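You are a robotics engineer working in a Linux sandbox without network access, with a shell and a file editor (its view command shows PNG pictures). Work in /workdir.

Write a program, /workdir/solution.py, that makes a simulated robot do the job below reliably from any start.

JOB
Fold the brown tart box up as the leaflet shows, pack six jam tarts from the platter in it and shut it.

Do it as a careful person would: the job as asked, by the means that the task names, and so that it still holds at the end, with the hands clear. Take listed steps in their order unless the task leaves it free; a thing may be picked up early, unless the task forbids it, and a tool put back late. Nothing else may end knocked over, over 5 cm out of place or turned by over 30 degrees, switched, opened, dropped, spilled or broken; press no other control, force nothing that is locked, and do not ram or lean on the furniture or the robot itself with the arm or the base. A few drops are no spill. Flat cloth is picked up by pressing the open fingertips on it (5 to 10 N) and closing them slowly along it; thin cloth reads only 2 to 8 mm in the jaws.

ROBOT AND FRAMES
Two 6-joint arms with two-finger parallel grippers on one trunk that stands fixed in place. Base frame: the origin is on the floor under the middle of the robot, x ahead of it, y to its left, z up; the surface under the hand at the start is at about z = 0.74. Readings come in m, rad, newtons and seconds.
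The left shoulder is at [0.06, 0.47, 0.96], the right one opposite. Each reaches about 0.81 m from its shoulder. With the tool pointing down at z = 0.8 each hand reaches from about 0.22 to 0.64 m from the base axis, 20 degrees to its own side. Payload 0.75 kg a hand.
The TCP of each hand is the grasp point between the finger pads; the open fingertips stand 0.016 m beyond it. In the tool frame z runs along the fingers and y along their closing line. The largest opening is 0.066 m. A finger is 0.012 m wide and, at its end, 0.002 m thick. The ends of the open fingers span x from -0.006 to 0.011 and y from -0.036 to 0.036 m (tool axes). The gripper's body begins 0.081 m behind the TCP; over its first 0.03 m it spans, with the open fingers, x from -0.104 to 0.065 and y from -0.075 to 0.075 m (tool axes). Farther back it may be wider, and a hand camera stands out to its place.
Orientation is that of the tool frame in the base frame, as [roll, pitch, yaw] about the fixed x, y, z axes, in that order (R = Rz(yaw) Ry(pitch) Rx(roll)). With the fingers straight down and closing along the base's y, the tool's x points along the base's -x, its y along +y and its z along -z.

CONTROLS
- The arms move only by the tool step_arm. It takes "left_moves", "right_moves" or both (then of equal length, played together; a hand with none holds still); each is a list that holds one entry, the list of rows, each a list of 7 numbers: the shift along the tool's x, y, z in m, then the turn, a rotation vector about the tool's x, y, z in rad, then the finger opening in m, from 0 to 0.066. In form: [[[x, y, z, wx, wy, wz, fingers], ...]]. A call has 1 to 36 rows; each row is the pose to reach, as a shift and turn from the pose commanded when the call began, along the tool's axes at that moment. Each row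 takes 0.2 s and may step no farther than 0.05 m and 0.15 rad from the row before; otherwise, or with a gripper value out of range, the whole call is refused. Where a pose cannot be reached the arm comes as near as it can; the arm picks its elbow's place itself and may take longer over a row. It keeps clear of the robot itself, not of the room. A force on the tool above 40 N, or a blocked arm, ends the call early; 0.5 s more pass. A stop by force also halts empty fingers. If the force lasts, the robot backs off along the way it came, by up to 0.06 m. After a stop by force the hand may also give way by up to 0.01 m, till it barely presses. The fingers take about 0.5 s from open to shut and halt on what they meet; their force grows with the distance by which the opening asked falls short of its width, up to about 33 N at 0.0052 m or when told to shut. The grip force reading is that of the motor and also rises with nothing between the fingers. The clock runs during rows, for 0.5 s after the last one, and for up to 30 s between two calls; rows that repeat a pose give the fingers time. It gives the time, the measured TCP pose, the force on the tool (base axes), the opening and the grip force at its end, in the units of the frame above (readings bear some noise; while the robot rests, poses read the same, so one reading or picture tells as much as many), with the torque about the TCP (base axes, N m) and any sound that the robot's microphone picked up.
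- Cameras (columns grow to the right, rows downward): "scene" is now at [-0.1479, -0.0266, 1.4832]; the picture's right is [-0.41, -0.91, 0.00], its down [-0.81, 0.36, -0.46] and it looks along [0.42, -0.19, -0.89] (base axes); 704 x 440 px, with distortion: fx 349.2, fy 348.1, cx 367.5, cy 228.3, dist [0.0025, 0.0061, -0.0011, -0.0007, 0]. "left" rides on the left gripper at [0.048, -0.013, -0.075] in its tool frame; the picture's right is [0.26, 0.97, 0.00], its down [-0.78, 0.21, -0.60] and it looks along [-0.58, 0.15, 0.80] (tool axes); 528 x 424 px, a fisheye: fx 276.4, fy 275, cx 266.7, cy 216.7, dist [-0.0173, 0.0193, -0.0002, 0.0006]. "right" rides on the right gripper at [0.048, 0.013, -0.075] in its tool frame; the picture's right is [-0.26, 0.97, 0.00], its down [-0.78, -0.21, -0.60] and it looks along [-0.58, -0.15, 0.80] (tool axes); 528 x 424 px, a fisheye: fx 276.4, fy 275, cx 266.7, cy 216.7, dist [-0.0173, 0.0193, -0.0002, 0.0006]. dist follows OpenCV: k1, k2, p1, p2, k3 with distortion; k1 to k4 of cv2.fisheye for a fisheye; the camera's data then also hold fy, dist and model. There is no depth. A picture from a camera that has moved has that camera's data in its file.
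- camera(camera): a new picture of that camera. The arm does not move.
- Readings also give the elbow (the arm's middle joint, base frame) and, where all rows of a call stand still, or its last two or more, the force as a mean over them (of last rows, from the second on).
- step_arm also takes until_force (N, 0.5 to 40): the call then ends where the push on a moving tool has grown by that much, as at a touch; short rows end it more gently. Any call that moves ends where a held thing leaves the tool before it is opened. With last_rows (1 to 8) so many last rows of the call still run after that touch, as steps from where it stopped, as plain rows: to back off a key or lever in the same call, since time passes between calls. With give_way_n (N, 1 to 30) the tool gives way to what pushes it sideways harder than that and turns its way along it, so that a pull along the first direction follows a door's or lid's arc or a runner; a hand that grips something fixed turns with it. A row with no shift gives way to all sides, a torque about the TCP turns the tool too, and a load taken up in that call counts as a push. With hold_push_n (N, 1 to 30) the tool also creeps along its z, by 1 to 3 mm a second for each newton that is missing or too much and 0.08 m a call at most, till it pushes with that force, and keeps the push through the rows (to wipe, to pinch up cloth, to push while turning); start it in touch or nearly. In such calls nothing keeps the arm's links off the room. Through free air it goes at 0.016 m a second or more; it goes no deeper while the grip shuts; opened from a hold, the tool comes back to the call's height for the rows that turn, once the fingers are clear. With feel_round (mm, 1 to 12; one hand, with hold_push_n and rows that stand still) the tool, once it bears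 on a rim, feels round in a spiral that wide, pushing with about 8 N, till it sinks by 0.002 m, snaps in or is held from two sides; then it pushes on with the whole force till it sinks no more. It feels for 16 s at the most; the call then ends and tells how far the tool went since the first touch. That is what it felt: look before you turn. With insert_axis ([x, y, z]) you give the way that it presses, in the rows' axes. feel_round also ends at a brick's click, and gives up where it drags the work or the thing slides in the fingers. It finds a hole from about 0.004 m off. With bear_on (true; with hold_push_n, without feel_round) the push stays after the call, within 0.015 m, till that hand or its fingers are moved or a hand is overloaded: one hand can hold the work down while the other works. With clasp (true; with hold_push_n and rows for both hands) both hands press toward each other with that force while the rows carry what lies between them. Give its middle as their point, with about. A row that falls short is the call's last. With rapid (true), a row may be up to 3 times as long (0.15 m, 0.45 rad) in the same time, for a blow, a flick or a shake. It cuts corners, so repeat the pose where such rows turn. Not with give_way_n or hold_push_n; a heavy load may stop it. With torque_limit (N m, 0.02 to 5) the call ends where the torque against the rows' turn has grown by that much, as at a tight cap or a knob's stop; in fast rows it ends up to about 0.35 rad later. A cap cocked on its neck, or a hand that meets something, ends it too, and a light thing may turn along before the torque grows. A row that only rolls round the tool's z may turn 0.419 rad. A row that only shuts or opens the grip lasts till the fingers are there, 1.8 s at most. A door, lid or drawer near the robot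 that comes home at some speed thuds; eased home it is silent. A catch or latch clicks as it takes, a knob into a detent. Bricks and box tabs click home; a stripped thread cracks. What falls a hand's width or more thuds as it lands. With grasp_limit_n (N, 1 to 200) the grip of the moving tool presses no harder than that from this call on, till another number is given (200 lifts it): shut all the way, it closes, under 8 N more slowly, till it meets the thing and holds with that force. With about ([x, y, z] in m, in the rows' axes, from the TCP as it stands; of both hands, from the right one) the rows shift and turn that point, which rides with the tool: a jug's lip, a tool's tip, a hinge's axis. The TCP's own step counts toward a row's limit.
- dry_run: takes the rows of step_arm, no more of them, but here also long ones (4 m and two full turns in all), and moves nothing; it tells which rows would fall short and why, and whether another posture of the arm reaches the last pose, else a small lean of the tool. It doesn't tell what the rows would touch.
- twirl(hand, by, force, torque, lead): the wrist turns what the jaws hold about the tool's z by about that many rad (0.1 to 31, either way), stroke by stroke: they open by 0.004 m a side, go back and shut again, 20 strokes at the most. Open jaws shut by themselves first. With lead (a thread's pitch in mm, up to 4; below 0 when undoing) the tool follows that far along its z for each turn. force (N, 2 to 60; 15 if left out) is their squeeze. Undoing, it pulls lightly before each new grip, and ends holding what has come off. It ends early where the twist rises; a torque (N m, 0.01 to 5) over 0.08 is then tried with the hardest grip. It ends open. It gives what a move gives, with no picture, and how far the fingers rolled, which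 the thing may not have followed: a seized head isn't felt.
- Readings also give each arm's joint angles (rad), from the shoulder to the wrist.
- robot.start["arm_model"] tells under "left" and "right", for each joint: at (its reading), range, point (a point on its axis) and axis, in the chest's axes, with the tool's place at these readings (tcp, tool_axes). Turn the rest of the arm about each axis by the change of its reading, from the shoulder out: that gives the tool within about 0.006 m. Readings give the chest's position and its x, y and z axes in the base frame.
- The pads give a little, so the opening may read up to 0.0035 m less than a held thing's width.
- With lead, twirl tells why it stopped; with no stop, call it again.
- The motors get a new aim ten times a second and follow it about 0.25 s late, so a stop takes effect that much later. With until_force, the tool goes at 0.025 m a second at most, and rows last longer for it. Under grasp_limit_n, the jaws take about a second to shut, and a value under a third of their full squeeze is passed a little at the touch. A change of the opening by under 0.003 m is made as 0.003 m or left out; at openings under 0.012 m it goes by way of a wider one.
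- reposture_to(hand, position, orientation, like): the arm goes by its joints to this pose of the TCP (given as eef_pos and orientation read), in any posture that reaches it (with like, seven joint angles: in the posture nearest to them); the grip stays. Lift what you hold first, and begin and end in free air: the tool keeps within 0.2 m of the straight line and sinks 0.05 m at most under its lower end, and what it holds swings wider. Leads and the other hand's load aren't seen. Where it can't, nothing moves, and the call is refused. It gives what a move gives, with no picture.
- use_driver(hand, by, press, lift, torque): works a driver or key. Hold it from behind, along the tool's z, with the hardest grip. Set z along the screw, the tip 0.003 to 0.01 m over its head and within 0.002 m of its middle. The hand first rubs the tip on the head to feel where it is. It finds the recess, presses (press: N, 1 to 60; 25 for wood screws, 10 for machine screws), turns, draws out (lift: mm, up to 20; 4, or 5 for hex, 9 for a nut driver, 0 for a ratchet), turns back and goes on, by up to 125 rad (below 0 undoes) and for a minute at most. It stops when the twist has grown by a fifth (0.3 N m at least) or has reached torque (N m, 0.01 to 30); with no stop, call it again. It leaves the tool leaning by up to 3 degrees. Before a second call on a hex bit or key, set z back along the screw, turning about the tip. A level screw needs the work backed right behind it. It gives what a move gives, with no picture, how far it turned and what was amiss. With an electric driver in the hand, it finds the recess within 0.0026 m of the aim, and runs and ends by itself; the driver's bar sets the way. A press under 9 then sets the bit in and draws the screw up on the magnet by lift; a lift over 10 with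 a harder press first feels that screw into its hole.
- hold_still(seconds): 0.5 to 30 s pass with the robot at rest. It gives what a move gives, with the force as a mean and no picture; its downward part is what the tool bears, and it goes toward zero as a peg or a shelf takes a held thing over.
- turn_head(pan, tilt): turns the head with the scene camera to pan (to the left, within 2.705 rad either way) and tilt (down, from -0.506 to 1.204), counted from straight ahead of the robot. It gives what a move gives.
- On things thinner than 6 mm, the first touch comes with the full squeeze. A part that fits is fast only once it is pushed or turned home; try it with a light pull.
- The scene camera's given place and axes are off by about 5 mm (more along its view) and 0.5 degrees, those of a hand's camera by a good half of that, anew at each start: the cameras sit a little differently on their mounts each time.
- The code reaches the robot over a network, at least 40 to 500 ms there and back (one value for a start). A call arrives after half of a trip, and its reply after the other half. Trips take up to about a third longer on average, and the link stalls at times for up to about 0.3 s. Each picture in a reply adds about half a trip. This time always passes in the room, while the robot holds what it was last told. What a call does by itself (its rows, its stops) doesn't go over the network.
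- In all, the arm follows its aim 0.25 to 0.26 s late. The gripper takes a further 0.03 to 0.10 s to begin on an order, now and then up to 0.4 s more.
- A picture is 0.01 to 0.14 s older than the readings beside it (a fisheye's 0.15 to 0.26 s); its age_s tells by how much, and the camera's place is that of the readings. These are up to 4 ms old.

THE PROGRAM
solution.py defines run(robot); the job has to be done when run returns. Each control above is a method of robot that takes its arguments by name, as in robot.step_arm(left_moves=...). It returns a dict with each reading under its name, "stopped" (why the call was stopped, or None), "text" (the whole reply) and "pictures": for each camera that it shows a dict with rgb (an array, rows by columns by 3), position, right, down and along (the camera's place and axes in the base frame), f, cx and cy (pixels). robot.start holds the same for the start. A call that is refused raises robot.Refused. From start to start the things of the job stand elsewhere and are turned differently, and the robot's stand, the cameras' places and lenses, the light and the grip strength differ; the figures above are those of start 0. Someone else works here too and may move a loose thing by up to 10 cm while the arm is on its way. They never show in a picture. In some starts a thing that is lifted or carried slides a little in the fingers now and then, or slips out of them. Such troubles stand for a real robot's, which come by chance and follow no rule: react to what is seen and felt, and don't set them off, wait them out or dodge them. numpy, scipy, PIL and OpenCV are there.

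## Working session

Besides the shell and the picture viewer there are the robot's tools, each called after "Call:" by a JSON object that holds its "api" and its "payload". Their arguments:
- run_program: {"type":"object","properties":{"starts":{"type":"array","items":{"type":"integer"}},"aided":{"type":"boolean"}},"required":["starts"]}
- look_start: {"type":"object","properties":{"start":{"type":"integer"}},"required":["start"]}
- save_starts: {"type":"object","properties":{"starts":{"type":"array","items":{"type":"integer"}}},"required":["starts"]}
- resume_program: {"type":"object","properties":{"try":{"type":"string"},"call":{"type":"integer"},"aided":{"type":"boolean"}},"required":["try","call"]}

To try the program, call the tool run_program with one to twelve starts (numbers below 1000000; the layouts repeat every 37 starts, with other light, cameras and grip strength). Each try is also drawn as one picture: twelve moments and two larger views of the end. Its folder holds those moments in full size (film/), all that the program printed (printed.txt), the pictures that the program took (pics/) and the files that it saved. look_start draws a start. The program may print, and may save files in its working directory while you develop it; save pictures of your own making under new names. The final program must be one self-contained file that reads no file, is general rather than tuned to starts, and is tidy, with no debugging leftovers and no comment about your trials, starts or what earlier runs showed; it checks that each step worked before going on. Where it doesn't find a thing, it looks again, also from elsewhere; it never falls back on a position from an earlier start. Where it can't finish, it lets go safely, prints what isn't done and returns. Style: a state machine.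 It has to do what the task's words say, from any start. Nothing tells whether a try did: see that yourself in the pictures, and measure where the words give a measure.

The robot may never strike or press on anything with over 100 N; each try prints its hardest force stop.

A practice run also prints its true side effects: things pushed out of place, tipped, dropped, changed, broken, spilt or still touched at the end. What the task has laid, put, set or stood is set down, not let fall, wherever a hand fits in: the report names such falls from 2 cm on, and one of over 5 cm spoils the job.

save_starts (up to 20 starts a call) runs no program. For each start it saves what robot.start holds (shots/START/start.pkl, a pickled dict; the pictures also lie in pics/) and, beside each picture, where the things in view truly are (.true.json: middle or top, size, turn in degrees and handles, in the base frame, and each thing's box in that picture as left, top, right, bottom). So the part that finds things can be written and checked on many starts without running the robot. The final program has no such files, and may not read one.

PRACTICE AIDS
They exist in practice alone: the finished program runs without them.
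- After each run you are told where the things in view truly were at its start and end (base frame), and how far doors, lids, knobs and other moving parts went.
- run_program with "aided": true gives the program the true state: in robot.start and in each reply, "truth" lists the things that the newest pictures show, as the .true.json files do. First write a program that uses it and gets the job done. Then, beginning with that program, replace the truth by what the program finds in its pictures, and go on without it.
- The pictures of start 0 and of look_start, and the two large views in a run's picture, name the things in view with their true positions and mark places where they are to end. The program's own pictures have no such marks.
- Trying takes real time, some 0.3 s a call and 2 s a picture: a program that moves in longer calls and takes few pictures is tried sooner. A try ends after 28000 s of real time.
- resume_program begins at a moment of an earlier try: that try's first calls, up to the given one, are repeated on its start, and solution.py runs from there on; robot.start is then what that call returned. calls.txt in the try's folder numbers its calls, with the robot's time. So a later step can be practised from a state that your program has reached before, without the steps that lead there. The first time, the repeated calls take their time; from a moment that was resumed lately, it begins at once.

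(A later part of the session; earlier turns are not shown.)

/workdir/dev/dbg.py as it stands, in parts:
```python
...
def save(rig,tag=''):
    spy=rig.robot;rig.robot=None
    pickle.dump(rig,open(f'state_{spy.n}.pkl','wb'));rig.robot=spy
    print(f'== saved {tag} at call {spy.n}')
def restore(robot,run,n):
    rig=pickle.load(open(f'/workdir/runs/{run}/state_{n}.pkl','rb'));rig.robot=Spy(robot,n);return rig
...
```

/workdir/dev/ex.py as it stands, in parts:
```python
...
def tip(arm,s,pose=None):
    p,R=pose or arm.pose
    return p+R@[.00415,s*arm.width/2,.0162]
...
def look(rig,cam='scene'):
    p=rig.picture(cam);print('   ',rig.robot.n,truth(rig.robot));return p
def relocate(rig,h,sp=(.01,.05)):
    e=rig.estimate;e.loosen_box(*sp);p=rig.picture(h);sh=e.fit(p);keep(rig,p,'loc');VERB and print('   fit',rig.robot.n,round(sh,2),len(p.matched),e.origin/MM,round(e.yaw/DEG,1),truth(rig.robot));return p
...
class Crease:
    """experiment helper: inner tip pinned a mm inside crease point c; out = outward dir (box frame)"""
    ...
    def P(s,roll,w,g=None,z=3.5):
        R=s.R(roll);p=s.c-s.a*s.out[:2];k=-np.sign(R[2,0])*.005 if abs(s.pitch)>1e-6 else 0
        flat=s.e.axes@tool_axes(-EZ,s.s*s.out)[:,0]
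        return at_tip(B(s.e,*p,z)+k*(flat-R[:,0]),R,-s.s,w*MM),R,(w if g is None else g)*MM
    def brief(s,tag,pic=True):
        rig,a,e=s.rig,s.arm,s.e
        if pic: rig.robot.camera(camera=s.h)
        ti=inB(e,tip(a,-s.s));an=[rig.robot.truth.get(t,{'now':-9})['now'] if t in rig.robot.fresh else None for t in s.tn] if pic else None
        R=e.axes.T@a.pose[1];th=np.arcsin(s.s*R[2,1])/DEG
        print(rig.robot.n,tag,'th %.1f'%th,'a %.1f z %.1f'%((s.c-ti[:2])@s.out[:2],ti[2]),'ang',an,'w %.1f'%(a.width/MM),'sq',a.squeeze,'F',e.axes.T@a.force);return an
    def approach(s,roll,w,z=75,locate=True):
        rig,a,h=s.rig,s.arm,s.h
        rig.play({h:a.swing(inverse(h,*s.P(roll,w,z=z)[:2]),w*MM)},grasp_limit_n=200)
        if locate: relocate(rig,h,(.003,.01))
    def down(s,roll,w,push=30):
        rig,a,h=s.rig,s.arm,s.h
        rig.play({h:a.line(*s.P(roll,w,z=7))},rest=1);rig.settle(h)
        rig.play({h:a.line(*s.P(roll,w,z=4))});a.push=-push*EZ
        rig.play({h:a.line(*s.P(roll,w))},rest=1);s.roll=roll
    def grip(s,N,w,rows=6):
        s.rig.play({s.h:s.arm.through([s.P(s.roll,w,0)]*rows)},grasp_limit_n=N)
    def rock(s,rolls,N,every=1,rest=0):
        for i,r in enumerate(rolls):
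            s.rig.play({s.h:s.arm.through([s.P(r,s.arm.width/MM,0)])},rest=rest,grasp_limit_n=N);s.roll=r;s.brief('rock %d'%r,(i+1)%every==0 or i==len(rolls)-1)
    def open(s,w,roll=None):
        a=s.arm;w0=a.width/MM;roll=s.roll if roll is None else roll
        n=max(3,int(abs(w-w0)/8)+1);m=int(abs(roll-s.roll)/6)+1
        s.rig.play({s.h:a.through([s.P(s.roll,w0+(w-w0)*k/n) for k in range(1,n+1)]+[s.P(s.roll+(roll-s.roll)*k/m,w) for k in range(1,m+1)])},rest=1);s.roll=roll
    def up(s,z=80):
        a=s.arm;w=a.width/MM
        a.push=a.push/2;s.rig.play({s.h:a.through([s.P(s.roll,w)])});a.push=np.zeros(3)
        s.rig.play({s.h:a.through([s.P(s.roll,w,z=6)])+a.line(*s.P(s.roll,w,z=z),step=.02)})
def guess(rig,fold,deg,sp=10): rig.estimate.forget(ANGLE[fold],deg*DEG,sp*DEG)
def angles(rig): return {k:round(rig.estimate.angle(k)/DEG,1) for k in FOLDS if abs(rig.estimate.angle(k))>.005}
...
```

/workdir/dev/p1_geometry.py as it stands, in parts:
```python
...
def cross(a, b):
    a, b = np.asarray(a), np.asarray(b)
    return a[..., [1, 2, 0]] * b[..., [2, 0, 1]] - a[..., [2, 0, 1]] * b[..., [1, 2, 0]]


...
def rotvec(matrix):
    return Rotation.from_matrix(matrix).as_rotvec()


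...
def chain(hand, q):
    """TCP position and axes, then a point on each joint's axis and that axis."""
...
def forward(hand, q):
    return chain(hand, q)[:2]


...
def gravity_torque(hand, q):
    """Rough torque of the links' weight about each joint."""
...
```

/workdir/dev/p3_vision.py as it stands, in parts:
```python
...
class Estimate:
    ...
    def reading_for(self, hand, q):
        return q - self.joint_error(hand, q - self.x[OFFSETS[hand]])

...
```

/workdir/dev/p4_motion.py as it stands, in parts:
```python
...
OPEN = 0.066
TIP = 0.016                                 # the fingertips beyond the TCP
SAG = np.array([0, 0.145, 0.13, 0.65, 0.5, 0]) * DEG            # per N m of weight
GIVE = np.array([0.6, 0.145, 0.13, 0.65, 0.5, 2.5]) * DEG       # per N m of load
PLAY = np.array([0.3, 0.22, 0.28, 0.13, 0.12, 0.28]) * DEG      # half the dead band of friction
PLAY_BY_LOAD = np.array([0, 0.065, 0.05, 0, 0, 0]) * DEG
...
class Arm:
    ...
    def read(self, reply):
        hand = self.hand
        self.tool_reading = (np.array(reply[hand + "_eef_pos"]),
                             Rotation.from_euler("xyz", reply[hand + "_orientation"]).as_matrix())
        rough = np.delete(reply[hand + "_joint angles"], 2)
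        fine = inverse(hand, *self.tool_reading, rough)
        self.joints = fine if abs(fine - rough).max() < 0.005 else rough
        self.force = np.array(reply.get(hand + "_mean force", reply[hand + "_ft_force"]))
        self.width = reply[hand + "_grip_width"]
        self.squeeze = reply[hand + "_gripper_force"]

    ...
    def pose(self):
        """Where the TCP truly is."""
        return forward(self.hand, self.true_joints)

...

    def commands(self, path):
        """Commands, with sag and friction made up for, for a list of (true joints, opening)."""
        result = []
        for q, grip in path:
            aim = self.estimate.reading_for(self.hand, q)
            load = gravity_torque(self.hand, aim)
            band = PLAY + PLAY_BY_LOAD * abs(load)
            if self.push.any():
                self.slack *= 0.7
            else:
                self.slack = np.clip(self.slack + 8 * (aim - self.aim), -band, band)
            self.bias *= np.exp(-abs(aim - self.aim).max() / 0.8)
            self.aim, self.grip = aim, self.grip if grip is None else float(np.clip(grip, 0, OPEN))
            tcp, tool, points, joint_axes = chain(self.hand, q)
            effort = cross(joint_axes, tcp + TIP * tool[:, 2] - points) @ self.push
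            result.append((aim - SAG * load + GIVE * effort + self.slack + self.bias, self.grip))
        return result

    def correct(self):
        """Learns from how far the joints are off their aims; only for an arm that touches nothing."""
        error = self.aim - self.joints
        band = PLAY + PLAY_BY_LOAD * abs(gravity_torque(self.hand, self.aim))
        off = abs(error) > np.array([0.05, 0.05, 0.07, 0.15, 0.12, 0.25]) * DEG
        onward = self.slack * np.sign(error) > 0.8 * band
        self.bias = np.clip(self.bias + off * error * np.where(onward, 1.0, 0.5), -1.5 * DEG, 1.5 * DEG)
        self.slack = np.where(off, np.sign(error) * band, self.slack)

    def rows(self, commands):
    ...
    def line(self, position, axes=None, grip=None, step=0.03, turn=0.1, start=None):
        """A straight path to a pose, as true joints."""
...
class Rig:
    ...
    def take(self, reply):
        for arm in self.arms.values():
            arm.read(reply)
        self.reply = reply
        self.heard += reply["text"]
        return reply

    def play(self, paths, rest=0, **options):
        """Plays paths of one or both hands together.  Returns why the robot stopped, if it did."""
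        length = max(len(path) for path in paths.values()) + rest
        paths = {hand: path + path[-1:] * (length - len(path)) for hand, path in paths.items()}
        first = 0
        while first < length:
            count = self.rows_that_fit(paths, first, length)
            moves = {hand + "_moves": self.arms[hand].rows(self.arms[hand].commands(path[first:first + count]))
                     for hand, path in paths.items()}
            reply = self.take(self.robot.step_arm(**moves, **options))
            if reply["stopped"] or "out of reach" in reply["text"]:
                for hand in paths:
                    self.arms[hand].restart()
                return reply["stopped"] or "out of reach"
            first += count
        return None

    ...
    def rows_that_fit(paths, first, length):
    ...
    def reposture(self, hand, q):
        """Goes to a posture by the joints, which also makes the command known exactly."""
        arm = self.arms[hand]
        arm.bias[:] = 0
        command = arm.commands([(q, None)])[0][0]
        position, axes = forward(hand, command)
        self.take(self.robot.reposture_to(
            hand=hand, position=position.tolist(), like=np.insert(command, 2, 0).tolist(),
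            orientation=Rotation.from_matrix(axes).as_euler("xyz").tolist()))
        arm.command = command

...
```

Call:
{"api": "resume_program", "payload": {"try": "016_start2", "call": 20, "aided": true}}

```text
start 2: the program crashed; ended at 351 s after 330 calls; force stops 0; side effects: tart box is still touched; picture: runs/040_start2/film.png
truly, at the start (base frame, m): brown tart box middle [0.364, -0.248, 0.741], turned -178.0 degrees; jam tart middle [0.324, 0.174, 0.761], turned 148.0 degrees; brown tart box inside top [0.364, -0.249, 0.743], turned -178.0 degrees; jam tart middle [0.498, 0.214, 0.761], turned 138.0 degrees; jam tart middle [0.432, 0.111, 0.761], turned 108.0 degrees; jam tart middle [0.513, 0.132, 0.761], turned 150.0 degrees; jam tart middle [0.408, 0.195, 0.761], turned 125.0 degrees; jam tart middle [0.341, 0.089, 0.761], turned -176.0 degrees; brown tart box wall top middle [0.358, -0.1, 0.741], turned to 0.0 degrees (shut 90.0, open 0.0); brown tart box front wall middle [0.359, -0.124, 0.741], turned to -0.0 degrees (shut 90.0, open 0.0); brown tart box inner wall middle [0.357, -0.075, 0.741], turned to 0.0 degrees (shut 90.0, open 0.0); brown tart box right front ear middle [0.241, -0.127, 0.741], turned to 0.0 degrees (shut 90.0, open 0.0); brown tart box left front ear middle [0.477, -0.117, 0.741], turned to 0.0 degrees (shut 90.0, open 0.0); brown tart box right side middle [0.246, -0.253, 0.741], turned to 0.0 degrees (shut 90.0, open 0.0); platter middle [0.419, 0.152, 0.745], turned 104.0 degrees; brown tart box left side middle [0.482, -0.243, 0.741], turned to 0.0 degrees (shut 90.0, open 0.0)
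truly, at the end (base frame, m): brown tart box middle [0.312, -0.2, 0.742], turned -176.0 degrees; jam tart middle [0.324, 0.174, 0.761], turned 148.0 degrees; brown tart box inside top [0.312, -0.202, 0.743], turned -176.0 degrees; jam tart middle [0.498, 0.214, 0.761], turned 138.0 degrees; jam tart middle [0.432, 0.111, 0.761], turned 108.0 degrees; jam tart middle [0.513, 0.132, 0.761], turned 150.0 degrees; jam tart middle [0.408, 0.195, 0.761], turned 125.0 degrees; jam tart middle [0.341, 0.089, 0.761], turned -176.0 degrees; brown tart box front wall middle [0.303, -0.077, 0.742], turned to 0.0 degrees (shut 90.0, open 0.0); brown tart box left front ear middle [0.421, -0.067, 0.742], turned to 0.2 degrees (shut 90.0, open 0.0); brown tart box wall top middle [0.302, -0.053, 0.742], turned to 0.5 degrees (shut 90.0, open 0.0); brown tart box inner wall middle [0.3, -0.028, 0.742], turned to 0.0 degrees (shut 90.0, open 0.0); brown tart box left side middle [0.43, -0.192, 0.742], turned to 0.0 degrees (shut 90.0, open 0.0); brown tart box back wall middle [0.32, -0.323, 0.742], turned to -0.0 degrees (shut 90.0, open 0.0); brown tart box left back ear middle [0.438, -0.315, 0.742], turned to 1.2 degrees (shut 90.0, open 0.0); platter middle [0.419, 0.152, 0.745], turned 104.0 degrees
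truly, parts that move: brown tart box wall top turns from 90 (shut) to 0 (open) degrees: 0 at the start, 0 to 0.5 on the way, 0.5 at the end; brown tart box front wall turns from 90 (shut) to 0 (open) degrees: -0 at the start, -0.1 to 0.1 on the way, 0 at the end; brown tart box inner wall turns from 90 (shut) to 0 (open) degrees: 0 at the start, 0 to 0 on the way, 0 at the end; brown tart box right front ear turns from 90 (shut) to 0 (open) degrees: 0 at the start, 0 to 0.1 on the way, 0.1 at the end; brown tart box left front ear turns from 90 (shut) to 0 (open) degrees: 0 at the start, 0 to 0.2 on the way, 0.2 at the end; brown tart box right side turns from 90 (shut) to 0 (open) degrees: 0 at the start, 0 to 0 on the way, 0 at the end; brown tart box left side turns from 90 (shut) to 0 (open) degrees: 0 at the start, -0.1 to 0 on the way, 0 at the end; brown tart box back wall turns from 90 (shut) to 0 (open) degrees: -0 at the start, -0 to 0.1 on the way, -0 at the end
   margin (np.float64(0.4561370758148213), -1)
TRIAL ['lid flap'] 20 m 3.2 w1 50.3/53.3 sq 17 F [ 1. -1. 22.] [ 1. -1. 22.] popNone 12.7 rest 0.1 [49.5 49.5 49.4 23.7]
TRIAL ['lid flap'] 26 m 2.3 w1 27.8/53.3 sq 25 F [ 0. -5. 19.] [ 0. -5. 19.] popNone 0.0 rest -0.0 [0.]
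TRIAL ['lid flap'] 33 m 3.0 w1 0.0/53.3 sq 26 F [ 0.  1. 21.] [-0. -4. 20.] survived 0.0 rest -0.0 [0. 0. 0. 0.]
   margin (np.float64(0.057943688283427636), 1)
TRIAL ['left lid wing'] 20 m 4.1 w1 35.0/53.5 sq 15 F [-4. -1. 26.] [-4. -1. 26.] popNone 0.0 rest 0.8 [13.7]
TRIAL ['left lid wing'] 26 m 4.1 w1 27.8/53.5 sq 22 F [-11.   1.  33.] [-11.   1.  33.] popNone 0.0 rest 0.0 [16.4]
TRIAL ['left lid wing'] 33 m 3.4 w1 0.0/53.5 sq 26 F [-5. -1. 27.] [ 6.  2. 14.] survived 0.0 rest 0.1 [0. 0. 0. 0.]
   margin (np.float64(0.24491212736188825), -1)
TRIAL ['left side'] 20 m 3.8 w1 17.9/61.5 sq 7 F [-10.  -3.  33.] [-10.  -3.  33.] popNone 0.0 rest -0.0 [11.3]
TRIAL ['left side'] 26 m 3.3 w1 11.2/61.5 sq 17 F [-10.  -3.  31.] [-10.  -3.  31.] popNone 0.0 rest -0.0 [0.]
TRIAL ['left side'] 33 m 2.7 w1 2.3/61.5 sq 32 F [-3. -1. 26.] [-3. -1. 26.] popNone 0.0 rest -0.0 [0.]
   margin (np.float64(0.3990164700792047), 1)
Traceback (most recent call last):
  File "solution.py", line 24, in run
    if trial(c,L,N=N,a_=18)>3: break
       ~~~~~^^^^^^^^^^^^^^^
  File "solution.py", line 14, in trial
    a.push=np.zeros(3);rig.play({h:a.line(a.pose[0]+[0,0,.05],step=.015)});rest=tr(c)
                       ~~~~~~~~^^^^^^^^^^^^^^^^^^^^^^^^^^^^^^^^^^^^^^^^^^^
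  File "/workdir/dev/p4_motion.py", line 152, in play
    reply = self.take(self.robot.step_arm(**moves, **options))
                      ~~~~~~~~~~~~~~~~~~~^^^^^^^^^^^^^^^^^^^^
  File "/workdir/dev/dbg.py", line 12, in g
    r=f(**a);s.n+=1;s.note(r)
Refused: row 1 steps farther than a row can; nothing moved
```

```bash
cd /workdir; grep -E "TRIAL|!" runs/040_start2/printed.txt | cut -c1-230 | head -24
```

```text
TRIAL ['lid flap'] 20 m 3.2 w1 50.3/53.3 sq 17 F [ 1. -1. 22.] [ 1. -1. 22.] popNone 12.7 rest 0.1 [49.5 49.5 49.4 23.7]
TRIAL ['lid flap'] 26 m 2.3 w1 27.8/53.3 sq 25 F [ 0. -5. 19.] [ 0. -5. 19.] popNone 0.0 rest -0.0 [0.]
TRIAL ['lid flap'] 33 m 3.0 w1 0.0/53.3 sq 26 F [ 0.  1. 21.] [-0. -4. 20.] survived 0.0 rest -0.0 [0. 0. 0. 0.]
TRIAL ['left lid wing'] 20 m 4.1 w1 35.0/53.5 sq 15 F [-4. -1. 26.] [-4. -1. 26.] popNone 0.0 rest 0.8 [13.7]
TRIAL ['left lid wing'] 26 m 4.1 w1 27.8/53.5 sq 22 F [-11.   1.  33.] [-11.   1.  33.] popNone 0.0 rest 0.0 [16.4]
TRIAL ['left lid wing'] 33 m 3.4 w1 0.0/53.5 sq 26 F [-5. -1. 27.] [ 6.  2. 14.] survived 0.0 rest 0.1 [0. 0. 0. 0.]
TRIAL ['left side'] 20 m 3.8 w1 17.9/61.5 sq 7 F [-10.  -3.  33.] [-10.  -3.  33.] popNone 0.0 rest -0.0 [11.3]
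TRIAL ['left side'] 26 m 3.3 w1 11.2/61.5 sq 17 F [-10.  -3.  31.] [-10.  -3.  31.] popNone 0.0 rest -0.0 [0.]
TRIAL ['left side'] 33 m 2.7 w1 2.3/61.5 sq 32 F [-3. -1. 26.] [-3. -1. 26.] popNone 0.0 rest -0.0 [0.]
```

```bash
cd /workdir; cat > solution.py <<'E'
import sys;sys.path.insert(0,'/workdir/dev')
from ex import *
def run(robot):
    rig=restore(robot,'030_start2',280)
    e=rig.estimate;h='right';a=rig.arms[h]
    a.push=np.zeros(3);rig.play({h:a.line(a.pose[0]+[0,0,.06],step=.015)})
    guess(rig,'far side',22,5)
    c=Crease(rig,h,(96.5,20),EX,16,['left side','left front ear'],rolls=(-3,50))
    c.approach(-3,64,z=70);print(angles(rig));c.down(-3,64,34);c.grip(14,56,8);c.brief('grip')
    c.rock([4,10,16,22,28,34],14,2)
    c.grip(20,a.width/MM,6);c.brief('closed')
    c.rock([38,42,46],25,1);look(rig)
    c.rock([40,34,28,22,16,10,4,0],25,9)
    c.open(30);c.brief('open');c.up(70);c.brief('up');look(rig)
    save(rig)
E
```

```text
(no output)
```

Call:
{"api": "resume_program", "payload": {"try": "030_start2", "call": 280, "aided": true}}

```text
start 2: the program crashed; ended at 279 s after 1 calls; force stops 0; side effects: tart box is still touched; picture: runs/041_start2/film.png
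truly, at the start (base frame, m): brown tart box middle [0.364, -0.248, 0.741], turned -178.0 degrees; jam tart middle [0.324, 0.174, 0.761], turned 148.0 degrees; brown tart box inside top [0.364, -0.249, 0.743], turned -178.0 degrees; jam tart middle [0.498, 0.214, 0.761], turned 138.0 degrees; jam tart middle [0.432, 0.111, 0.761], turned 108.0 degrees; jam tart middle [0.513, 0.132, 0.761], turned 150.0 degrees; jam tart middle [0.408, 0.195, 0.761], turned 125.0 degrees; jam tart middle [0.341, 0.089, 0.761], turned -176.0 degrees; brown tart box wall top middle [0.358, -0.1, 0.741], turned to 0.0 degrees (shut 90.0, open 0.0); brown tart box front wall middle [0.359, -0.124, 0.741], turned to -0.0 degrees (shut 90.0, open 0.0); brown tart box inner wall middle [0.357, -0.075, 0.741], turned to 0.0 degrees (shut 90.0, open 0.0); brown tart box right front ear middle [0.241, -0.127, 0.741], turned to 0.0 degrees (shut 90.0, open 0.0); brown tart box left front ear middle [0.477, -0.117, 0.741], turned to 0.0 degrees (shut 90.0, open 0.0); brown tart box right side middle [0.246, -0.253, 0.741], turned to 0.0 degrees (shut 90.0, open 0.0); platter middle [0.419, 0.152, 0.745], turned 104.0 degrees; brown tart box left side middle [0.482, -0.243, 0.741], turned to 0.0 degrees (shut 90.0, open 0.0)
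truly, at the end (base frame, m): brown tart box middle [0.35, -0.275, 0.741], turned -177.0 degrees; jam tart middle [0.324, 0.174, 0.761], turned 148.0 degrees; brown tart box inside top [0.35, -0.277, 0.743], turned -177.0 degrees; jam tart middle [0.498, 0.214, 0.761], turned 138.0 degrees; jam tart middle [0.432, 0.111, 0.761], turned 108.0 degrees; jam tart middle [0.513, 0.132, 0.761], turned 150.0 degrees; jam tart middle [0.408, 0.195, 0.761], turned 125.0 degrees; jam tart middle [0.341, 0.089, 0.761], turned -176.0 degrees; brown tart box left side middle [0.466, -0.27, 0.75], turned to 22.5 degrees (shut 90.0, open 0.0); brown tart box left front ear middle [0.451, -0.167, 0.774], turned to 78.6 degrees (shut 90.0, open 0.0); brown tart box left back ear middle [0.472, -0.392, 0.75], turned to 0.0 degrees (shut 90.0, open 0.0); brown tart box front wall middle [0.344, -0.152, 0.742], turned to 0.1 degrees (shut 90.0, open 0.0); brown tart box wall top middle [0.343, -0.127, 0.742], turned to -0.0 degrees (shut 90.0, open 0.0); brown tart box back wall middle [0.356, -0.398, 0.742], turned to 0.1 degrees (shut 90.0, open 0.0); brown tart box inner wall middle [0.342, -0.103, 0.742], turned to -0.0 degrees (shut 90.0, open 0.0); brown tart box right side middle [0.232, -0.281, 0.742], turned to 0.0 degrees (shut 90.0, open 0.0)
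truly, parts that move: brown tart box wall top turns from 90 (shut) to 0 (open) degrees: 0 at the start, 0 to 0 on the way, -0 at the end; brown tart box front wall turns from 90 (shut) to 0 (open) degrees: -0 at the start, -0 to 0.1 on the way, 0.1 at the end; brown tart box inner wall turns from 90 (shut) to 0 (open) degrees: 0 at the start, 0 to 0 on the way, -0 at the end; brown tart box right front ear turns from 90 (shut) to 0 (open) degrees: 0 at the start, 0 to 0.1 on the way, 0.1 at the end; brown tart box left front ear turns from 90 (shut) to 0 (open) degrees: 0 at the start, 0 to 78.7 on the way, 78.6 at the end; brown tart box right side turns from 90 (shut) to 0 (open) degrees: 0 at the start, 0 to 0 on the way, 0 at the end; brown tart box left side turns from 90 (shut) to 0 (open) degrees: 0 at the start, 0 to 49.1 on the way, 22.5 at the end; brown tart box left back ear turns from 90 (shut) to 0 (open) degrees: 0 at the start, 0 to 0 on the way, 0 at the end
Traceback (most recent call last):
  File "solution.py", line 6, in run
    a.push=np.zeros(3);rig.play({h:a.line(a.pose[0]+[0,0,.06],step=.015)})
                       ~~~~~~~~^^^^^^^^^^^^^^^^^^^^^^^^^^^^^^^^^^^^^^^^^^^
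  File "/workdir/dev/p4_motion.py", line 152, in play
    reply = self.take(self.robot.step_arm(**moves, **options))
                      ~~~~~~~~~~~~~~~~~~~^^^^^^^^^^^^^^^^^^^^
  File "/workdir/dev/dbg.py", line 12, in g
    r=f(**a);s.n+=1;s.note(r)
Refused: row 1 steps farther than a row can; nothing moved
```

```bash
cd /workdir; cat runs/041_start2/printed.txt | cut -c1-200
```

```text
Traceback (most recent call last):
  File "solution.py", line 6, in run
    a.push=np.zeros(3);rig.play({h:a.line(a.pose[0]+[0,0,.06],step=.015)})
                       ~~~~~~~~^^^^^^^^^^^^^^^^^^^^^^^^^^^^^^^^^^^^^^^^^^^
  File "/workdir/dev/p4_motion.py", line 152, in play
    reply = self.take(self.robot.step_arm(**moves, **options))
                      ~~~~~~~~~~~~~~~~~~~^^^^^^^^^^^^^^^^^^^^
  File "/workdir/dev/dbg.py", line 12, in g
    r=f(**a);s.n+=1;s.note(r)
Refused: row 1 steps farther than a row can; nothing moved
```

```bash
cd /workdir; python - <<'E'
s=open('dev/p4_motion.py').read()
old=s[s.index("    def commands(self, path):"):s.index("    def correct(self):")]
new='''    def commands(self, path):
        """Commands, with sag and friction made up for, for a list of (true joints, opening)."""
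        result, last = [], self.command
        for q, grip in path:
            aim = self.estimate.reading_for(self.hand, q)
            load = gravity_torque(self.hand, aim)
            band = PLAY + PLAY_BY_LOAD * abs(load)
            if self.push.any():
                self.slack *= 0.7
            else:
                self.slack = np.clip(self.slack + 8 * (aim - self.aim), -band, band)
            self.bias *= np.exp(-abs(aim - self.aim).max() / 0.8)
            self.aim, self.grip = aim, self.grip if grip is None else float(np.clip(grip, 0, OPEN))
            tcp, tool, points, joint_axes = chain(self.hand, q)
            effort = cross(joint_axes, tcp + TIP * tool[:, 2] - points) @ self.push
            command = aim - SAG * load + GIVE * effort + self.slack + self.bias
            (p0, r0), (p1, r1) = forward(self.hand, last), forward(self.hand, command)
            count = int(max(np.linalg.norm(p1 - p0) / 0.046, np.linalg.norm(rotvec(r0.T @ r1)) / 0.14)) + 1
            result += [(last + (command - last) * k / count, self.grip) for k in range(1, count + 1)]
            last = command
        return result

'''
s=s.replace(old,new)
old=s[s.index("        length = max(len(path) for path in paths.values()) + rest"):s.index("            reply = self.take(self.robot.step_arm")]
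new='''        paths = {hand: self.arms[hand].commands(path + path[-1:] * rest) for hand, path in paths.items()}
        length = max(len(path) for path in paths.values())
        paths = {hand: path + path[-1:] * (length - len(path)) for hand, path in paths.items()}
        first = 0
        while first < length:
            count = self.rows_that_fit(paths, first, length)
            moves = {hand + "_moves": self.arms[hand].rows(path[first:first + count])
                     for hand, path in paths.items()}
'''
s=s.replace(old,new)
s=s.replace("command = arm.commands([(q, None)])[0][0]","command = arm.commands([(q, None)])[-1][0]")
s=s.replace('''        self.width = reply''','''        self.torque = np.array(reply[hand + "_torque"])
        self.width = reply''')
open('dev/p4_motion.py','w').write(s)
E
```

```text
(no output)
```

Call:
{"api": "resume_program", "payload": {"try": "030_start2", "call": 280, "aided": true}}

```text
start 2: the program ran to its end; ended at 319 s after 46 calls; force stops 0; side effects: none; picture: runs/042_start2/film.png
truly, at the start (base frame, m): brown tart box middle [0.364, -0.248, 0.741], turned -178.0 degrees; jam tart middle [0.324, 0.174, 0.761], turned 148.0 degrees; brown tart box inside top [0.364, -0.249, 0.743], turned -178.0 degrees; jam tart middle [0.498, 0.214, 0.761], turned 138.0 degrees; jam tart middle [0.432, 0.111, 0.761], turned 108.0 degrees; jam tart middle [0.513, 0.132, 0.761], turned 150.0 degrees; jam tart middle [0.408, 0.195, 0.761], turned 125.0 degrees; jam tart middle [0.341, 0.089, 0.761], turned -176.0 degrees; brown tart box wall top middle [0.358, -0.1, 0.741], turned to 0.0 degrees (shut 90.0, open 0.0); brown tart box front wall middle [0.359, -0.124, 0.741], turned to -0.0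 degrees (shut 90.0, open 0.0); brown tart box inner wall middle [0.357, -0.075, 0.741], turned to 0.0 degrees (shut 90.0, open 0.0); brown tart box right front ear middle [0.241, -0.127, 0.741], turned to 0.0 degrees (shut 90.0, open 0.0); brown tart box left front ear middle [0.477, -0.117, 0.741], turned to 0.0 degrees (shut 90.0, open 0.0); brown tart box right side middle [0.246, -0.253, 0.741], turned to 0.0 degrees (shut 90.0, open 0.0); platter middle [0.419, 0.152, 0.745], turned 104.0 degrees; brown tart box left side middle [0.482, -0.243, 0.741], turned to 0.0 degrees (shut 90.0, open 0.0)
truly, at the end (base frame, m): brown tart box middle [0.332, -0.279, 0.742], turned -177.0 degrees; jam tart middle [0.324, 0.174, 0.761], turned 148.0 degrees; brown tart box inside top [0.332, -0.28, 0.743], turned -177.0 degrees; jam tart middle [0.498, 0.214, 0.761], turned 138.0 degrees; jam tart middle [0.432, 0.111, 0.761], turned 108.0 degrees; jam tart middle [0.513, 0.132, 0.761], turned 150.0 degrees; jam tart middle [0.408, 0.195, 0.761], turned 125.0 degrees; jam tart middle [0.341, 0.089, 0.761], turned -176.0 degrees; brown tart box left side middle [0.442, -0.273, 0.759], turned to 51.7 degrees (shut 90.0, open 0.0); brown tart box left front ear middle [0.416, -0.171, 0.775], turned to 78.6 degrees (shut 90.0, open 0.0); brown tart box left back ear middle [0.448, -0.396, 0.758], turned to 0.0 degrees (shut 90.0, open 0.0); brown tart box front wall middle [0.326, -0.156, 0.742], turned to 0.1 degrees (shut 90.0, open 0.0); brown tart box wall top middle [0.325, -0.131, 0.742], turned to 0.4 degrees (shut 90.0, open 0.0); brown tart box back wall middle [0.339, -0.402, 0.742], turned to 0.0 degrees (shut 90.0, open 0.0); brown tart box inner wall middle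 [0.324, -0.106, 0.742], turned to 0.4 degrees (shut 90.0, open 0.0); brown tart box right side middle [0.214, -0.285, 0.742], turned to 0.0 degrees (shut 90.0, open 0.0)
truly, parts that move: brown tart box wall top turns from 90 (shut) to 0 (open) degrees: 0 at the start, 0 to 0.4 on the way, 0.4 at the end; brown tart box front wall turns from 90 (shut) to 0 (open) degrees: -0 at the start, -0 to 0.1 on the way, 0.1 at the end; brown tart box inner wall turns from 90 (shut) to 0 (open) degrees: 0 at the start, 0 to 0.4 on the way, 0.4 at the end; brown tart box right front ear turns from 90 (shut) to 0 (open) degrees: 0 at the start, 0 to 0.1 on the way, 0 at the end; brown tart box left front ear turns from 90 (shut) to 0 (open) degrees: 0 at the start, 0 to 78.6 on the way, 78.6 at the end; brown tart box right side turns from 90 (shut) to 0 (open) degrees: 0 at the start, 0 to 0 on the way, 0 at the end; brown tart box left side turns from 90 (shut) to 0 (open) degrees: 0 at the start, 0 to 92.3 on the way, 51.7 at the end; brown tart box left back ear turns from 90 (shut) to 0 (open) degrees: 0 at the start, 0 to 0 on the way, 0 at the end
   margin (np.float64(0.21360135310927617), -1)
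{'far side': np.float64(22.9), 'far front ear': np.float64(77.5)}
293 grip th -3.1 a 12.2 z 3.1 ang [22.5, 78.6] w 50.2 sq 11.4 F [ 1.84  0.81 18.8 ]
294 rock 4 th 4.2 a 11.9 z 3.6 ang None w 49.0 sq 12.6 F [ 6.04  2.6  17.1 ]
296 rock 10 th 10.1 a 7.3 z 3.7 ang [38.8, 78.6] w 39.3 sq 4.7 F [ 5.94  0.71 16.8 ]
297 rock 16 th 15.9 a 7.2 z 4.7 ang None w 34.8 sq 12.6 F [ 8.17  3.3  14.2 ]
299 rock 22 th 22.4 a 8.6 z 5.4 ang [51.7, 78.6] w 34.1 sq 12.3 F [ 6.36  1.08 17.6 ]
300 rock 28 th 28.3 a 8.8 z 5.5 ang None w 34.1 sq 12.7 F [ 5.8   1.81 17.5 ]
302 rock 34 th 33.8 a 9.1 z 5.7 ang [63.3, 78.6] w 34.1 sq 12.5 F [ 5.82  0.21 17.3 ]
304 closed th 34.3 a 8.9 z 6.2 ang [64.0, 78.6] w 33.4 sq 17.9 F [ 5.53 -0.34 18.4 ]
306 rock 38 th 38.2 a 8.1 z 9.7 ang [71.3, 78.6] w 29.0 sq 20.6 F [-0.26 -3.29 25.8 ]
308 rock 42 th 42.4 a 8.4 z 12.7 ang [78.5, 78.6] w 26.0 sq 22.2 F [-1.52 -4.33 27.9 ]
310 rock 46 th 46.2 a 9.3 z 13.3 ang [83.1, 78.6] w 25.4 sq 20.1 F [-2.65 -4.97 29.4 ]
    311 far side=83.1 far front ear=78.6 front=0.1 top=-0.0 back=0.0 inner=-0.0 near side=0.0 near front ear=0.1 near back ear=0.0 box=[0.339, -0.277, 0.741] 2.0 tilt 0
312 rock 40 th 41.4 a 8.7 z 13.7 ang None w 24.1 sq 23.8 F [-2.08 -5.5  32.  ]
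313 rock 34 th 35.9 a 7.6 z 13.5 ang None w 23.7 sq 22.5 F [-3.14 -4.65 33.7 ]
314 rock 28 th 29.6 a 6.5 z 13.9 ang None w 23.0 sq 20.8 F [ 1.16 -2.86 30.4 ]
   ! 315 step_arm ['stopped in row 1 (right hand): the held thing left the tool; the commanded pose is now the measured one']
315 rock 22 th 21.6 a 12.2 z 4.8 ang None w 11.4 sq 20.6 F [0.36 1.18 3.9 ]
316 rock 16 th 15.7 a 13.9 z 4.8 ang None w 7.3 sq 25.9 F [ 3.12  0.35 18.8 ]
317 rock 10 th 9.7 a 14.0 z 4.1 ang None w 3.2 sq 33.0 F [ 2.75 -1.14 18.6 ]
318 rock 4 th 4.5 a 14.1 z 4.0 ang None w 2.0 sq 32.9 F [ 0.56 -0.83 20.9 ]
320 rock 0 th 0.6 a 14.0 z 4.0 ang [89.6, 78.6] w 2.0 sq 32.6 F [-0.41 -2.18 19.6 ]
322 open th -0.5 a 20.8 z 3.6 ang [51.7, 78.6] w 30.4 sq 1.5 F [-5.4  -2.73 24.28]
325 up th 0.0 a 16.4 z 68.2 ang [51.7, 78.6] w 29.9 sq 0.1 F [-0.57  0.63 -1.8 ]
    326 far side=51.7 far front ear=78.6 far back ear=0.0 front=0.1 top=0.4 back=0.0 inner=0.4 near side=0.0 box=[0.332, -0.279, 0.742] 3.0 tilt 0
== saved  at call 326
```

```bash
cd /workdir; cat runs/042_start2/printed.txt | cut -c1-200 | head -8
```

```text
   margin (np.float64(0.21360135310927617), -1)
{'far side': np.float64(22.9), 'far front ear': np.float64(77.5)}
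293 grip th -3.1 a 12.2 z 3.1 ang [22.5, 78.6] w 50.2 sq 11.4 F [ 1.84  0.81 18.8 ]
294 rock 4 th 4.2 a 11.9 z 3.6 ang None w 49.0 sq 12.6 F [ 6.04  2.6  17.1 ]
296 rock 10 th 10.1 a 7.3 z 3.7 ang [38.8, 78.6] w 39.3 sq 4.7 F [ 5.94  0.71 16.8 ]
297 rock 16 th 15.9 a 7.2 z 4.7 ang None w 34.8 sq 12.6 F [ 8.17  3.3  14.2 ]
299 rock 22 th 22.4 a 8.6 z 5.4 ang [51.7, 78.6] w 34.1 sq 12.3 F [ 6.36  1.08 17.6 ]
300 rock 28 th 28.3 a 8.8 z 5.5 ang None w 34.1 sq 12.7 F [ 5.8   1.81 17.5 ]
```

```bash
cd /workdir; cat > solution.py <<'E'
import sys;sys.path.insert(0,'/workdir/dev')
from ex import *
def run(robot):
    rig=restore(robot,'042_start2',326)
    e=rig.estimate;h='right';a=rig.arms[h]
    guess(rig,'far side',52,5);relocate(rig,h,(.015,.02))
    c=Crease(rig,h,(96.5,20),EX,22,['left side','left front ear'],rolls=(-3,50))
    c.approach(0,44,z=70);print(angles(rig))
    for z in (16,10,3):
        rig.play({h:a.line(*c.P(0,44,z=30))});a.push=-20*EZ*(z<10)-8*EZ
        rig.play({h:a.line(*c.P(0,44,z=z),step=.005)},rest=3);c.brief('down');c.roll=0
        a.push=0*EZ;rig.play({h:a.line(*c.P(0,44,z=70),step=.008)});c.brief('up')
    look(rig);save(rig)
E
```

```text
(no output)
```

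Call:
{"api": "resume_program", "payload": {"try": "042_start2", "call": 326, "aided": true}}

```text
start 2: the program ran to its end; ended at 341 s after 21 calls; force stops 0; side effects: none; picture: runs/043_start2/film.png
truly, at the start (base frame, m): brown tart box middle [0.364, -0.248, 0.741], turned -178.0 degrees; jam tart middle [0.324, 0.174, 0.761], turned 148.0 degrees; brown tart box inside top [0.364, -0.249, 0.743], turned -178.0 degrees; jam tart middle [0.498, 0.214, 0.761], turned 138.0 degrees; jam tart middle [0.432, 0.111, 0.761], turned 108.0 degrees; jam tart middle [0.513, 0.132, 0.761], turned 150.0 degrees; jam tart middle [0.408, 0.195, 0.761], turned 125.0 degrees; jam tart middle [0.341, 0.089, 0.761], turned -176.0 degrees; brown tart box wall top middle [0.358, -0.1, 0.741], turned to 0.0 degrees (shut 90.0, open 0.0); brown tart box front wall middle [0.359, -0.124, 0.741], turned to -0.0 degrees (shut 90.0, open 0.0); brown tart box inner wall middle [0.357, -0.075, 0.741], turned to 0.0 degrees (shut 90.0, open 0.0); brown tart box right front ear middle [0.241, -0.127, 0.741], turned to 0.0 degrees (shut 90.0, open 0.0); brown tart box left front ear middle [0.477, -0.117, 0.741], turned to 0.0 degrees (shut 90.0, open 0.0); brown tart box right side middle [0.246, -0.253, 0.741], turned to 0.0 degrees (shut 90.0, open 0.0); platter middle [0.419, 0.152, 0.745], turned 104.0 degrees; brown tart box left side middle [0.482, -0.243, 0.741], turned to 0.0 degrees (shut 90.0, open 0.0)
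truly, at the end (base frame, m): brown tart box middle [0.336, -0.277, 0.741], turned -178.0 degrees; jam tart middle [0.324, 0.174, 0.761], turned 148.0 degrees; brown tart box inside top [0.336, -0.279, 0.743], turned -178.0 degrees; jam tart middle [0.498, 0.214, 0.761], turned 138.0 degrees; jam tart middle [0.432, 0.111, 0.761], turned 108.0 degrees; jam tart middle [0.513, 0.132, 0.761], turned 150.0 degrees; jam tart middle [0.408, 0.195, 0.761], turned 125.0 degrees; jam tart middle [0.341, 0.089, 0.761], turned -176.0 degrees; brown tart box left side middle [0.453, -0.272, 0.748], turned to 17.5 degrees (shut 90.0, open 0.0); brown tart box left front ear middle [0.441, -0.169, 0.773], turned to 78.6 degrees (shut 90.0, open 0.0); brown tart box front wall middle [0.331, -0.154, 0.742], turned to 0.9 degrees (shut 90.0, open 0.0); brown tart box left back ear middle [0.458, -0.395, 0.748], turned to 0.0 degrees (shut 90.0, open 0.0); brown tart box wall top middle [0.33, -0.129, 0.742], turned to 0.4 degrees (shut 90.0, open 0.0); brown tart box back wall middle [0.341, -0.4, 0.742], turned to 0.0 degrees (shut 90.0, open 0.0); brown tart box inner wall middle [0.329, -0.105, 0.743], turned to 0.4 degrees (shut 90.0, open 0.0); brown tart box right side middle [0.218, -0.282, 0.742], turned to 0.0 degrees (shut 90.0, open 0.0)
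truly, parts that move: brown tart box wall top turns from 90 (shut) to 0 (open) degrees: 0 at the start, 0 to 0.4 on the way, 0.4 at the end; brown tart box front wall turns from 90 (shut) to 0 (open) degrees: -0 at the start, -0 to 0.9 on the way, 0.9 at the end; brown tart box inner wall turns from 90 (shut) to 0 (open) degrees: 0 at the start, 0 to 0.4 on the way, 0.4 at the end; brown tart box right front ear turns from 90 (shut) to 0 (open) degrees: 0 at the start, 0 to 0 on the way, 0 at the end; brown tart box left front ear turns from 90 (shut) to 0 (open) degrees: 0 at the start, 0 to 78.6 on the way, 78.6 at the end; brown tart box right side turns from 90 (shut) to 0 (open) degrees: 0 at the start, 0 to 0 on the way, 0 at the end; brown tart box left side turns from 90 (shut) to 0 (open) degrees: 0 at the start, 0 to 92.3 on the way, 17.5 at the end; brown tart box left back ear turns from 90 (shut) to 0 (open) degrees: 0 at the start, 0 to 0 on the way, 0 at the end
   margin (np.float64(0.21056774161605904), -1)
{'far side': np.float64(52.1), 'far front ear': np.float64(77.5)}
334 down th -0.4 a 24.5 z 14.8 ang [26.0, 78.6] w 43.9 sq 0.0 F [-2.43 -0.47  2.4 ]
336 up th 0.1 a 22.3 z 67.9 ang [40.4, 78.6] w 43.9 sq 0.1 F [-0.39  0.12 -2.3 ]
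339 down th -0.0 a 20.8 z 11.7 ang [22.7, 78.6] w 43.9 sq 0.1 F [ 0.48 -0.43  4.1 ]
341 up th 0.1 a 21.8 z 68.8 ang [38.8, 78.6] w 43.9 sq 0.1 F [ 0.28 -0.42 -2.1 ]
344 down th -0.7 a 24.1 z 4.2 ang [0.9, 78.6] w 42.6 sq 0.1 F [-5.92 -3.89 23.9 ]
346 up th -0.1 a 20.8 z 69.1 ang [17.5, 78.6] w 43.9 sq 0.0 F [ 0.39 -0.22 -1.7 ]
    347 far side=17.5 far front ear=78.6 front=0.9 far back ear=0.0 top=0.4 back=0.0 inner=0.4 near side=0.0 box=[0.336, -0.277, 0.741] 2.0 tilt 0
== saved  at call 347
```

```bash
cd /workdir; cat runs/028_start2/solution.py; head -30 runs/028_start2/printed.txt | cut -c1-150
```

```text
import sys;sys.path.insert(0,'/workdir/dev')
from ex import *
def run(robot):
    rig=restore(robot,'027_start2',73)
    e=rig.estimate;h='right';a=rig.arms[h]
    c=Crease(rig,h,(114,98.2),EY,5,['left front ear','left side']);c.roll=33
    c.open(62,-2);c.up()
    for k in range(4):
        guess(rig,'far front ear',[20,30,40,50][k]);relocate(rig,h,(.003,.01));print(angles(rig))
        ph=e.angle('far front ear');reach=56.1*np.cos(ph)+1.5*np.sin(ph)
        if ph>80*DEG: break
        c.a=min(18,62-reach);w=min(66,c.a+reach+5)
        c.down(-2.5,w,36);c.grip(4,c.a+reach);c.brief('grip')
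        c.rock([3,9,15,20,25,28],4,2,rest=1)
        c.rock([28,28],4,2,rest=3)
        c.open(min(66,a.width/MM+20),10);c.up();save(rig)
   margin (np.float64(0.2458016544749052), 1)
   fit 78 0.99 183 [ 371.13 -247.86  741.51] 2.5 far front ear=19.6 front=0.0 top=-0.0 inner=-0.0 far side=-0.0 near front ear=0.0 far back ear=0.0 ne
{'far front ear': np.float64(19.0)}
85 grip th -2.7 a 7.9 z 3.5 ang [19.6, -0.0] w 64.0 sq 5.3 F [-0.29  0.21 19.3 ]
86 rock 3 th 1.9 a 7.8 z 3.8 ang None w 60.5 sq 3.1 F [ 1.61  0.13 21.2 ]
88 rock 9 th 8.6 a 5.0 z 3.9 ang [28.4, -0.0] w 56.3 sq 7.1 F [ 3.11  2.36 16.8 ]
89 rock 15 th 14.7 a 3.3 z 3.8 ang None w 53.7 sq 4.2 F [ 3.88  3.93 18.8 ]
91 rock 20 th 19.7 a 3.2 z 4.1 ang [41.2, -0.0] w 53.2 sq 3.8 F [ 2.65  3.29 19.7 ]
92 rock 25 th 24.5 a 1.4 z 4.3 ang None w 50.4 sq 5.6 F [ 3.91  4.73 15.6 ]
94 rock 28 th 27.6 a 1.2 z 4.4 ang [48.9, -0.0] w 50.2 sq 4.4 F [ 5.57  6.06 18.  ]
95 rock 28 th 27.9 a 1.1 z 4.4 ang None w 50.1 sq 4.3 F [ 3.5   5.44 18.  ]
97 rock 28 th 27.9 a 1.1 z 4.4 ang [49.0, -0.0] w 50.1 sq 4.3 F [ 3.59  5.3  17.68]
== saved  at call 100
   fit 102 0.99 135 [ 369.75 -252.39  741.51] 2.7 far front ear=24.9 front=0.0 top=-0.0 far side=-0.0 inner=-0.0 near front ear=0.0 far back ear=0.0 n
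{'far front ear': np.float64(25.0)}
108 grip th -2.8 a 11.5 z 3.4 ang [24.9, -0.0] w 61.7 sq 2.9 F [ 1.72  0.42 23.  ]
109 rock 3 th 2.1 a 11.4 z 3.4 ang None w 53.2 sq 2.3 F [-1.81 -2.22 26.6 ]
111 rock 9 th 8.0 a 11.3 z 3.6 ang [63.2, -0.1] w 43.8 sq 0.3 F [-1.71 -2.42 24.1 ]
112 rock 15 th 14.1 a 10.0 z 3.7 ang None w 26.7 sq 0.0 F [-0.57 -3.58 23.8 ]
114 rock 20 th 19.2 a 7.0 z 4.3 ang [121.6, -0.0] w 9.0 sq 4.2 F [ 0.38 -0.42 17.8 ]
115 rock 25 th 24.8 a 2.9 z 4.2 ang None w 2.2 sq 4.1 F [ 2.25  5.4  16.8 ]
117 rock 28 th 27.7 a 2.8 z 4.3 ang [117.8, -0.0] w 2.3 sq 5.0 F [ 4.67  3.49 18.5 ]
118 rock 28 th 27.7 a 2.9 z 4.3 ang None w 2.3 sq 4.9 F [ 4.29  5.05 17.62]
120 rock 28 th 27.7 a 2.9 z 4.3 ang [117.9, -0.0] w 2.3 sq 5.3 F [ 4.79  5.32 17.59]
== saved  at call 123
   fit 125 0.97 136 [ 368.24 -258.1   741.51] 2.5 far front ear=65.7 far side=-0.0 front=0.0 top=-0.0 inner=-0.0 far back ear=0.0 near front ear=0.0 b
{'far front ear': np.float64(64.7)}
134 grip th -3.1 a 17.3 z 2.9 ang [68.0, -0.0] w 32.2 sq 2.6 F [-2.96 -3.67 23.3 ]
135 rock 3 th 2.4 a 16.9 z 3.4 ang None w 21.8 sq 1.0 F [-0.81 -2.57 22.5 ]
137 rock 9 th 8.5 a 16.5 z 3.2 ang [111.2, -0.0] w 17.4 sq 2.6 F [ 1.94  0.82 20.4 ]
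```

```bash
cd /workdir
cat >> dev/ex.py <<'E'
def lift(rig,h,z=.06):
    a=rig.arms[h];a.push=np.zeros(3);rig.play({h:a.line(a.pose[0]+[0,0,z],a.pose[1],step=.015)})
def stroke(c,L,th,a_,N,rolls,push=32,dz=.5,show=9):
    """deep pinch stroke from rest angle th"""
    rig,a,h=c.rig,c.arm,c.h;c.a=a_;d=a_+L*np.cos(th*DEG)+1.5*np.sin(th*DEG);w=min(66,d+5);r0=(dz-3)/w/DEG
    c.approach(0,w,z=65);c.down(r0,w,push);c.grip(N,d,8);c.brief('grip',False)
    c.rock(rolls,N,show)
def release(c,w,roll):
    c.open(min(66,w),roll);c.up(65);return c.brief('rest')
E
cat > solution.py <<'E'
import sys;sys.path.insert(0,'/workdir/dev')
from ex import *
def run(robot):
    rig=restore(robot,'016_start2',20)
    e=rig.estimate;h='right';a=rig.arms[h]
    c=Crease(rig,h,(114,-98.2),-EY,8,['left back ear','left side'],rolls=(-3,35))
    stroke(c,51.4,0,9,5,[2,7,12,17,22,27,32,36]);r=release(c,66,20)[0]
    guess(rig,'far back ear',r,3);save(rig)
    c=Crease(rig,h,(96.5,-107),EX,8,['left side','left back ear'],rolls=(-3,45))
    stroke(c,41.6,0,14,12,[0,3,6,9,12,15,18,21,24,27,30],show=2);r=release(c,60,15);save(rig)
E
```

```text
(no output)
```

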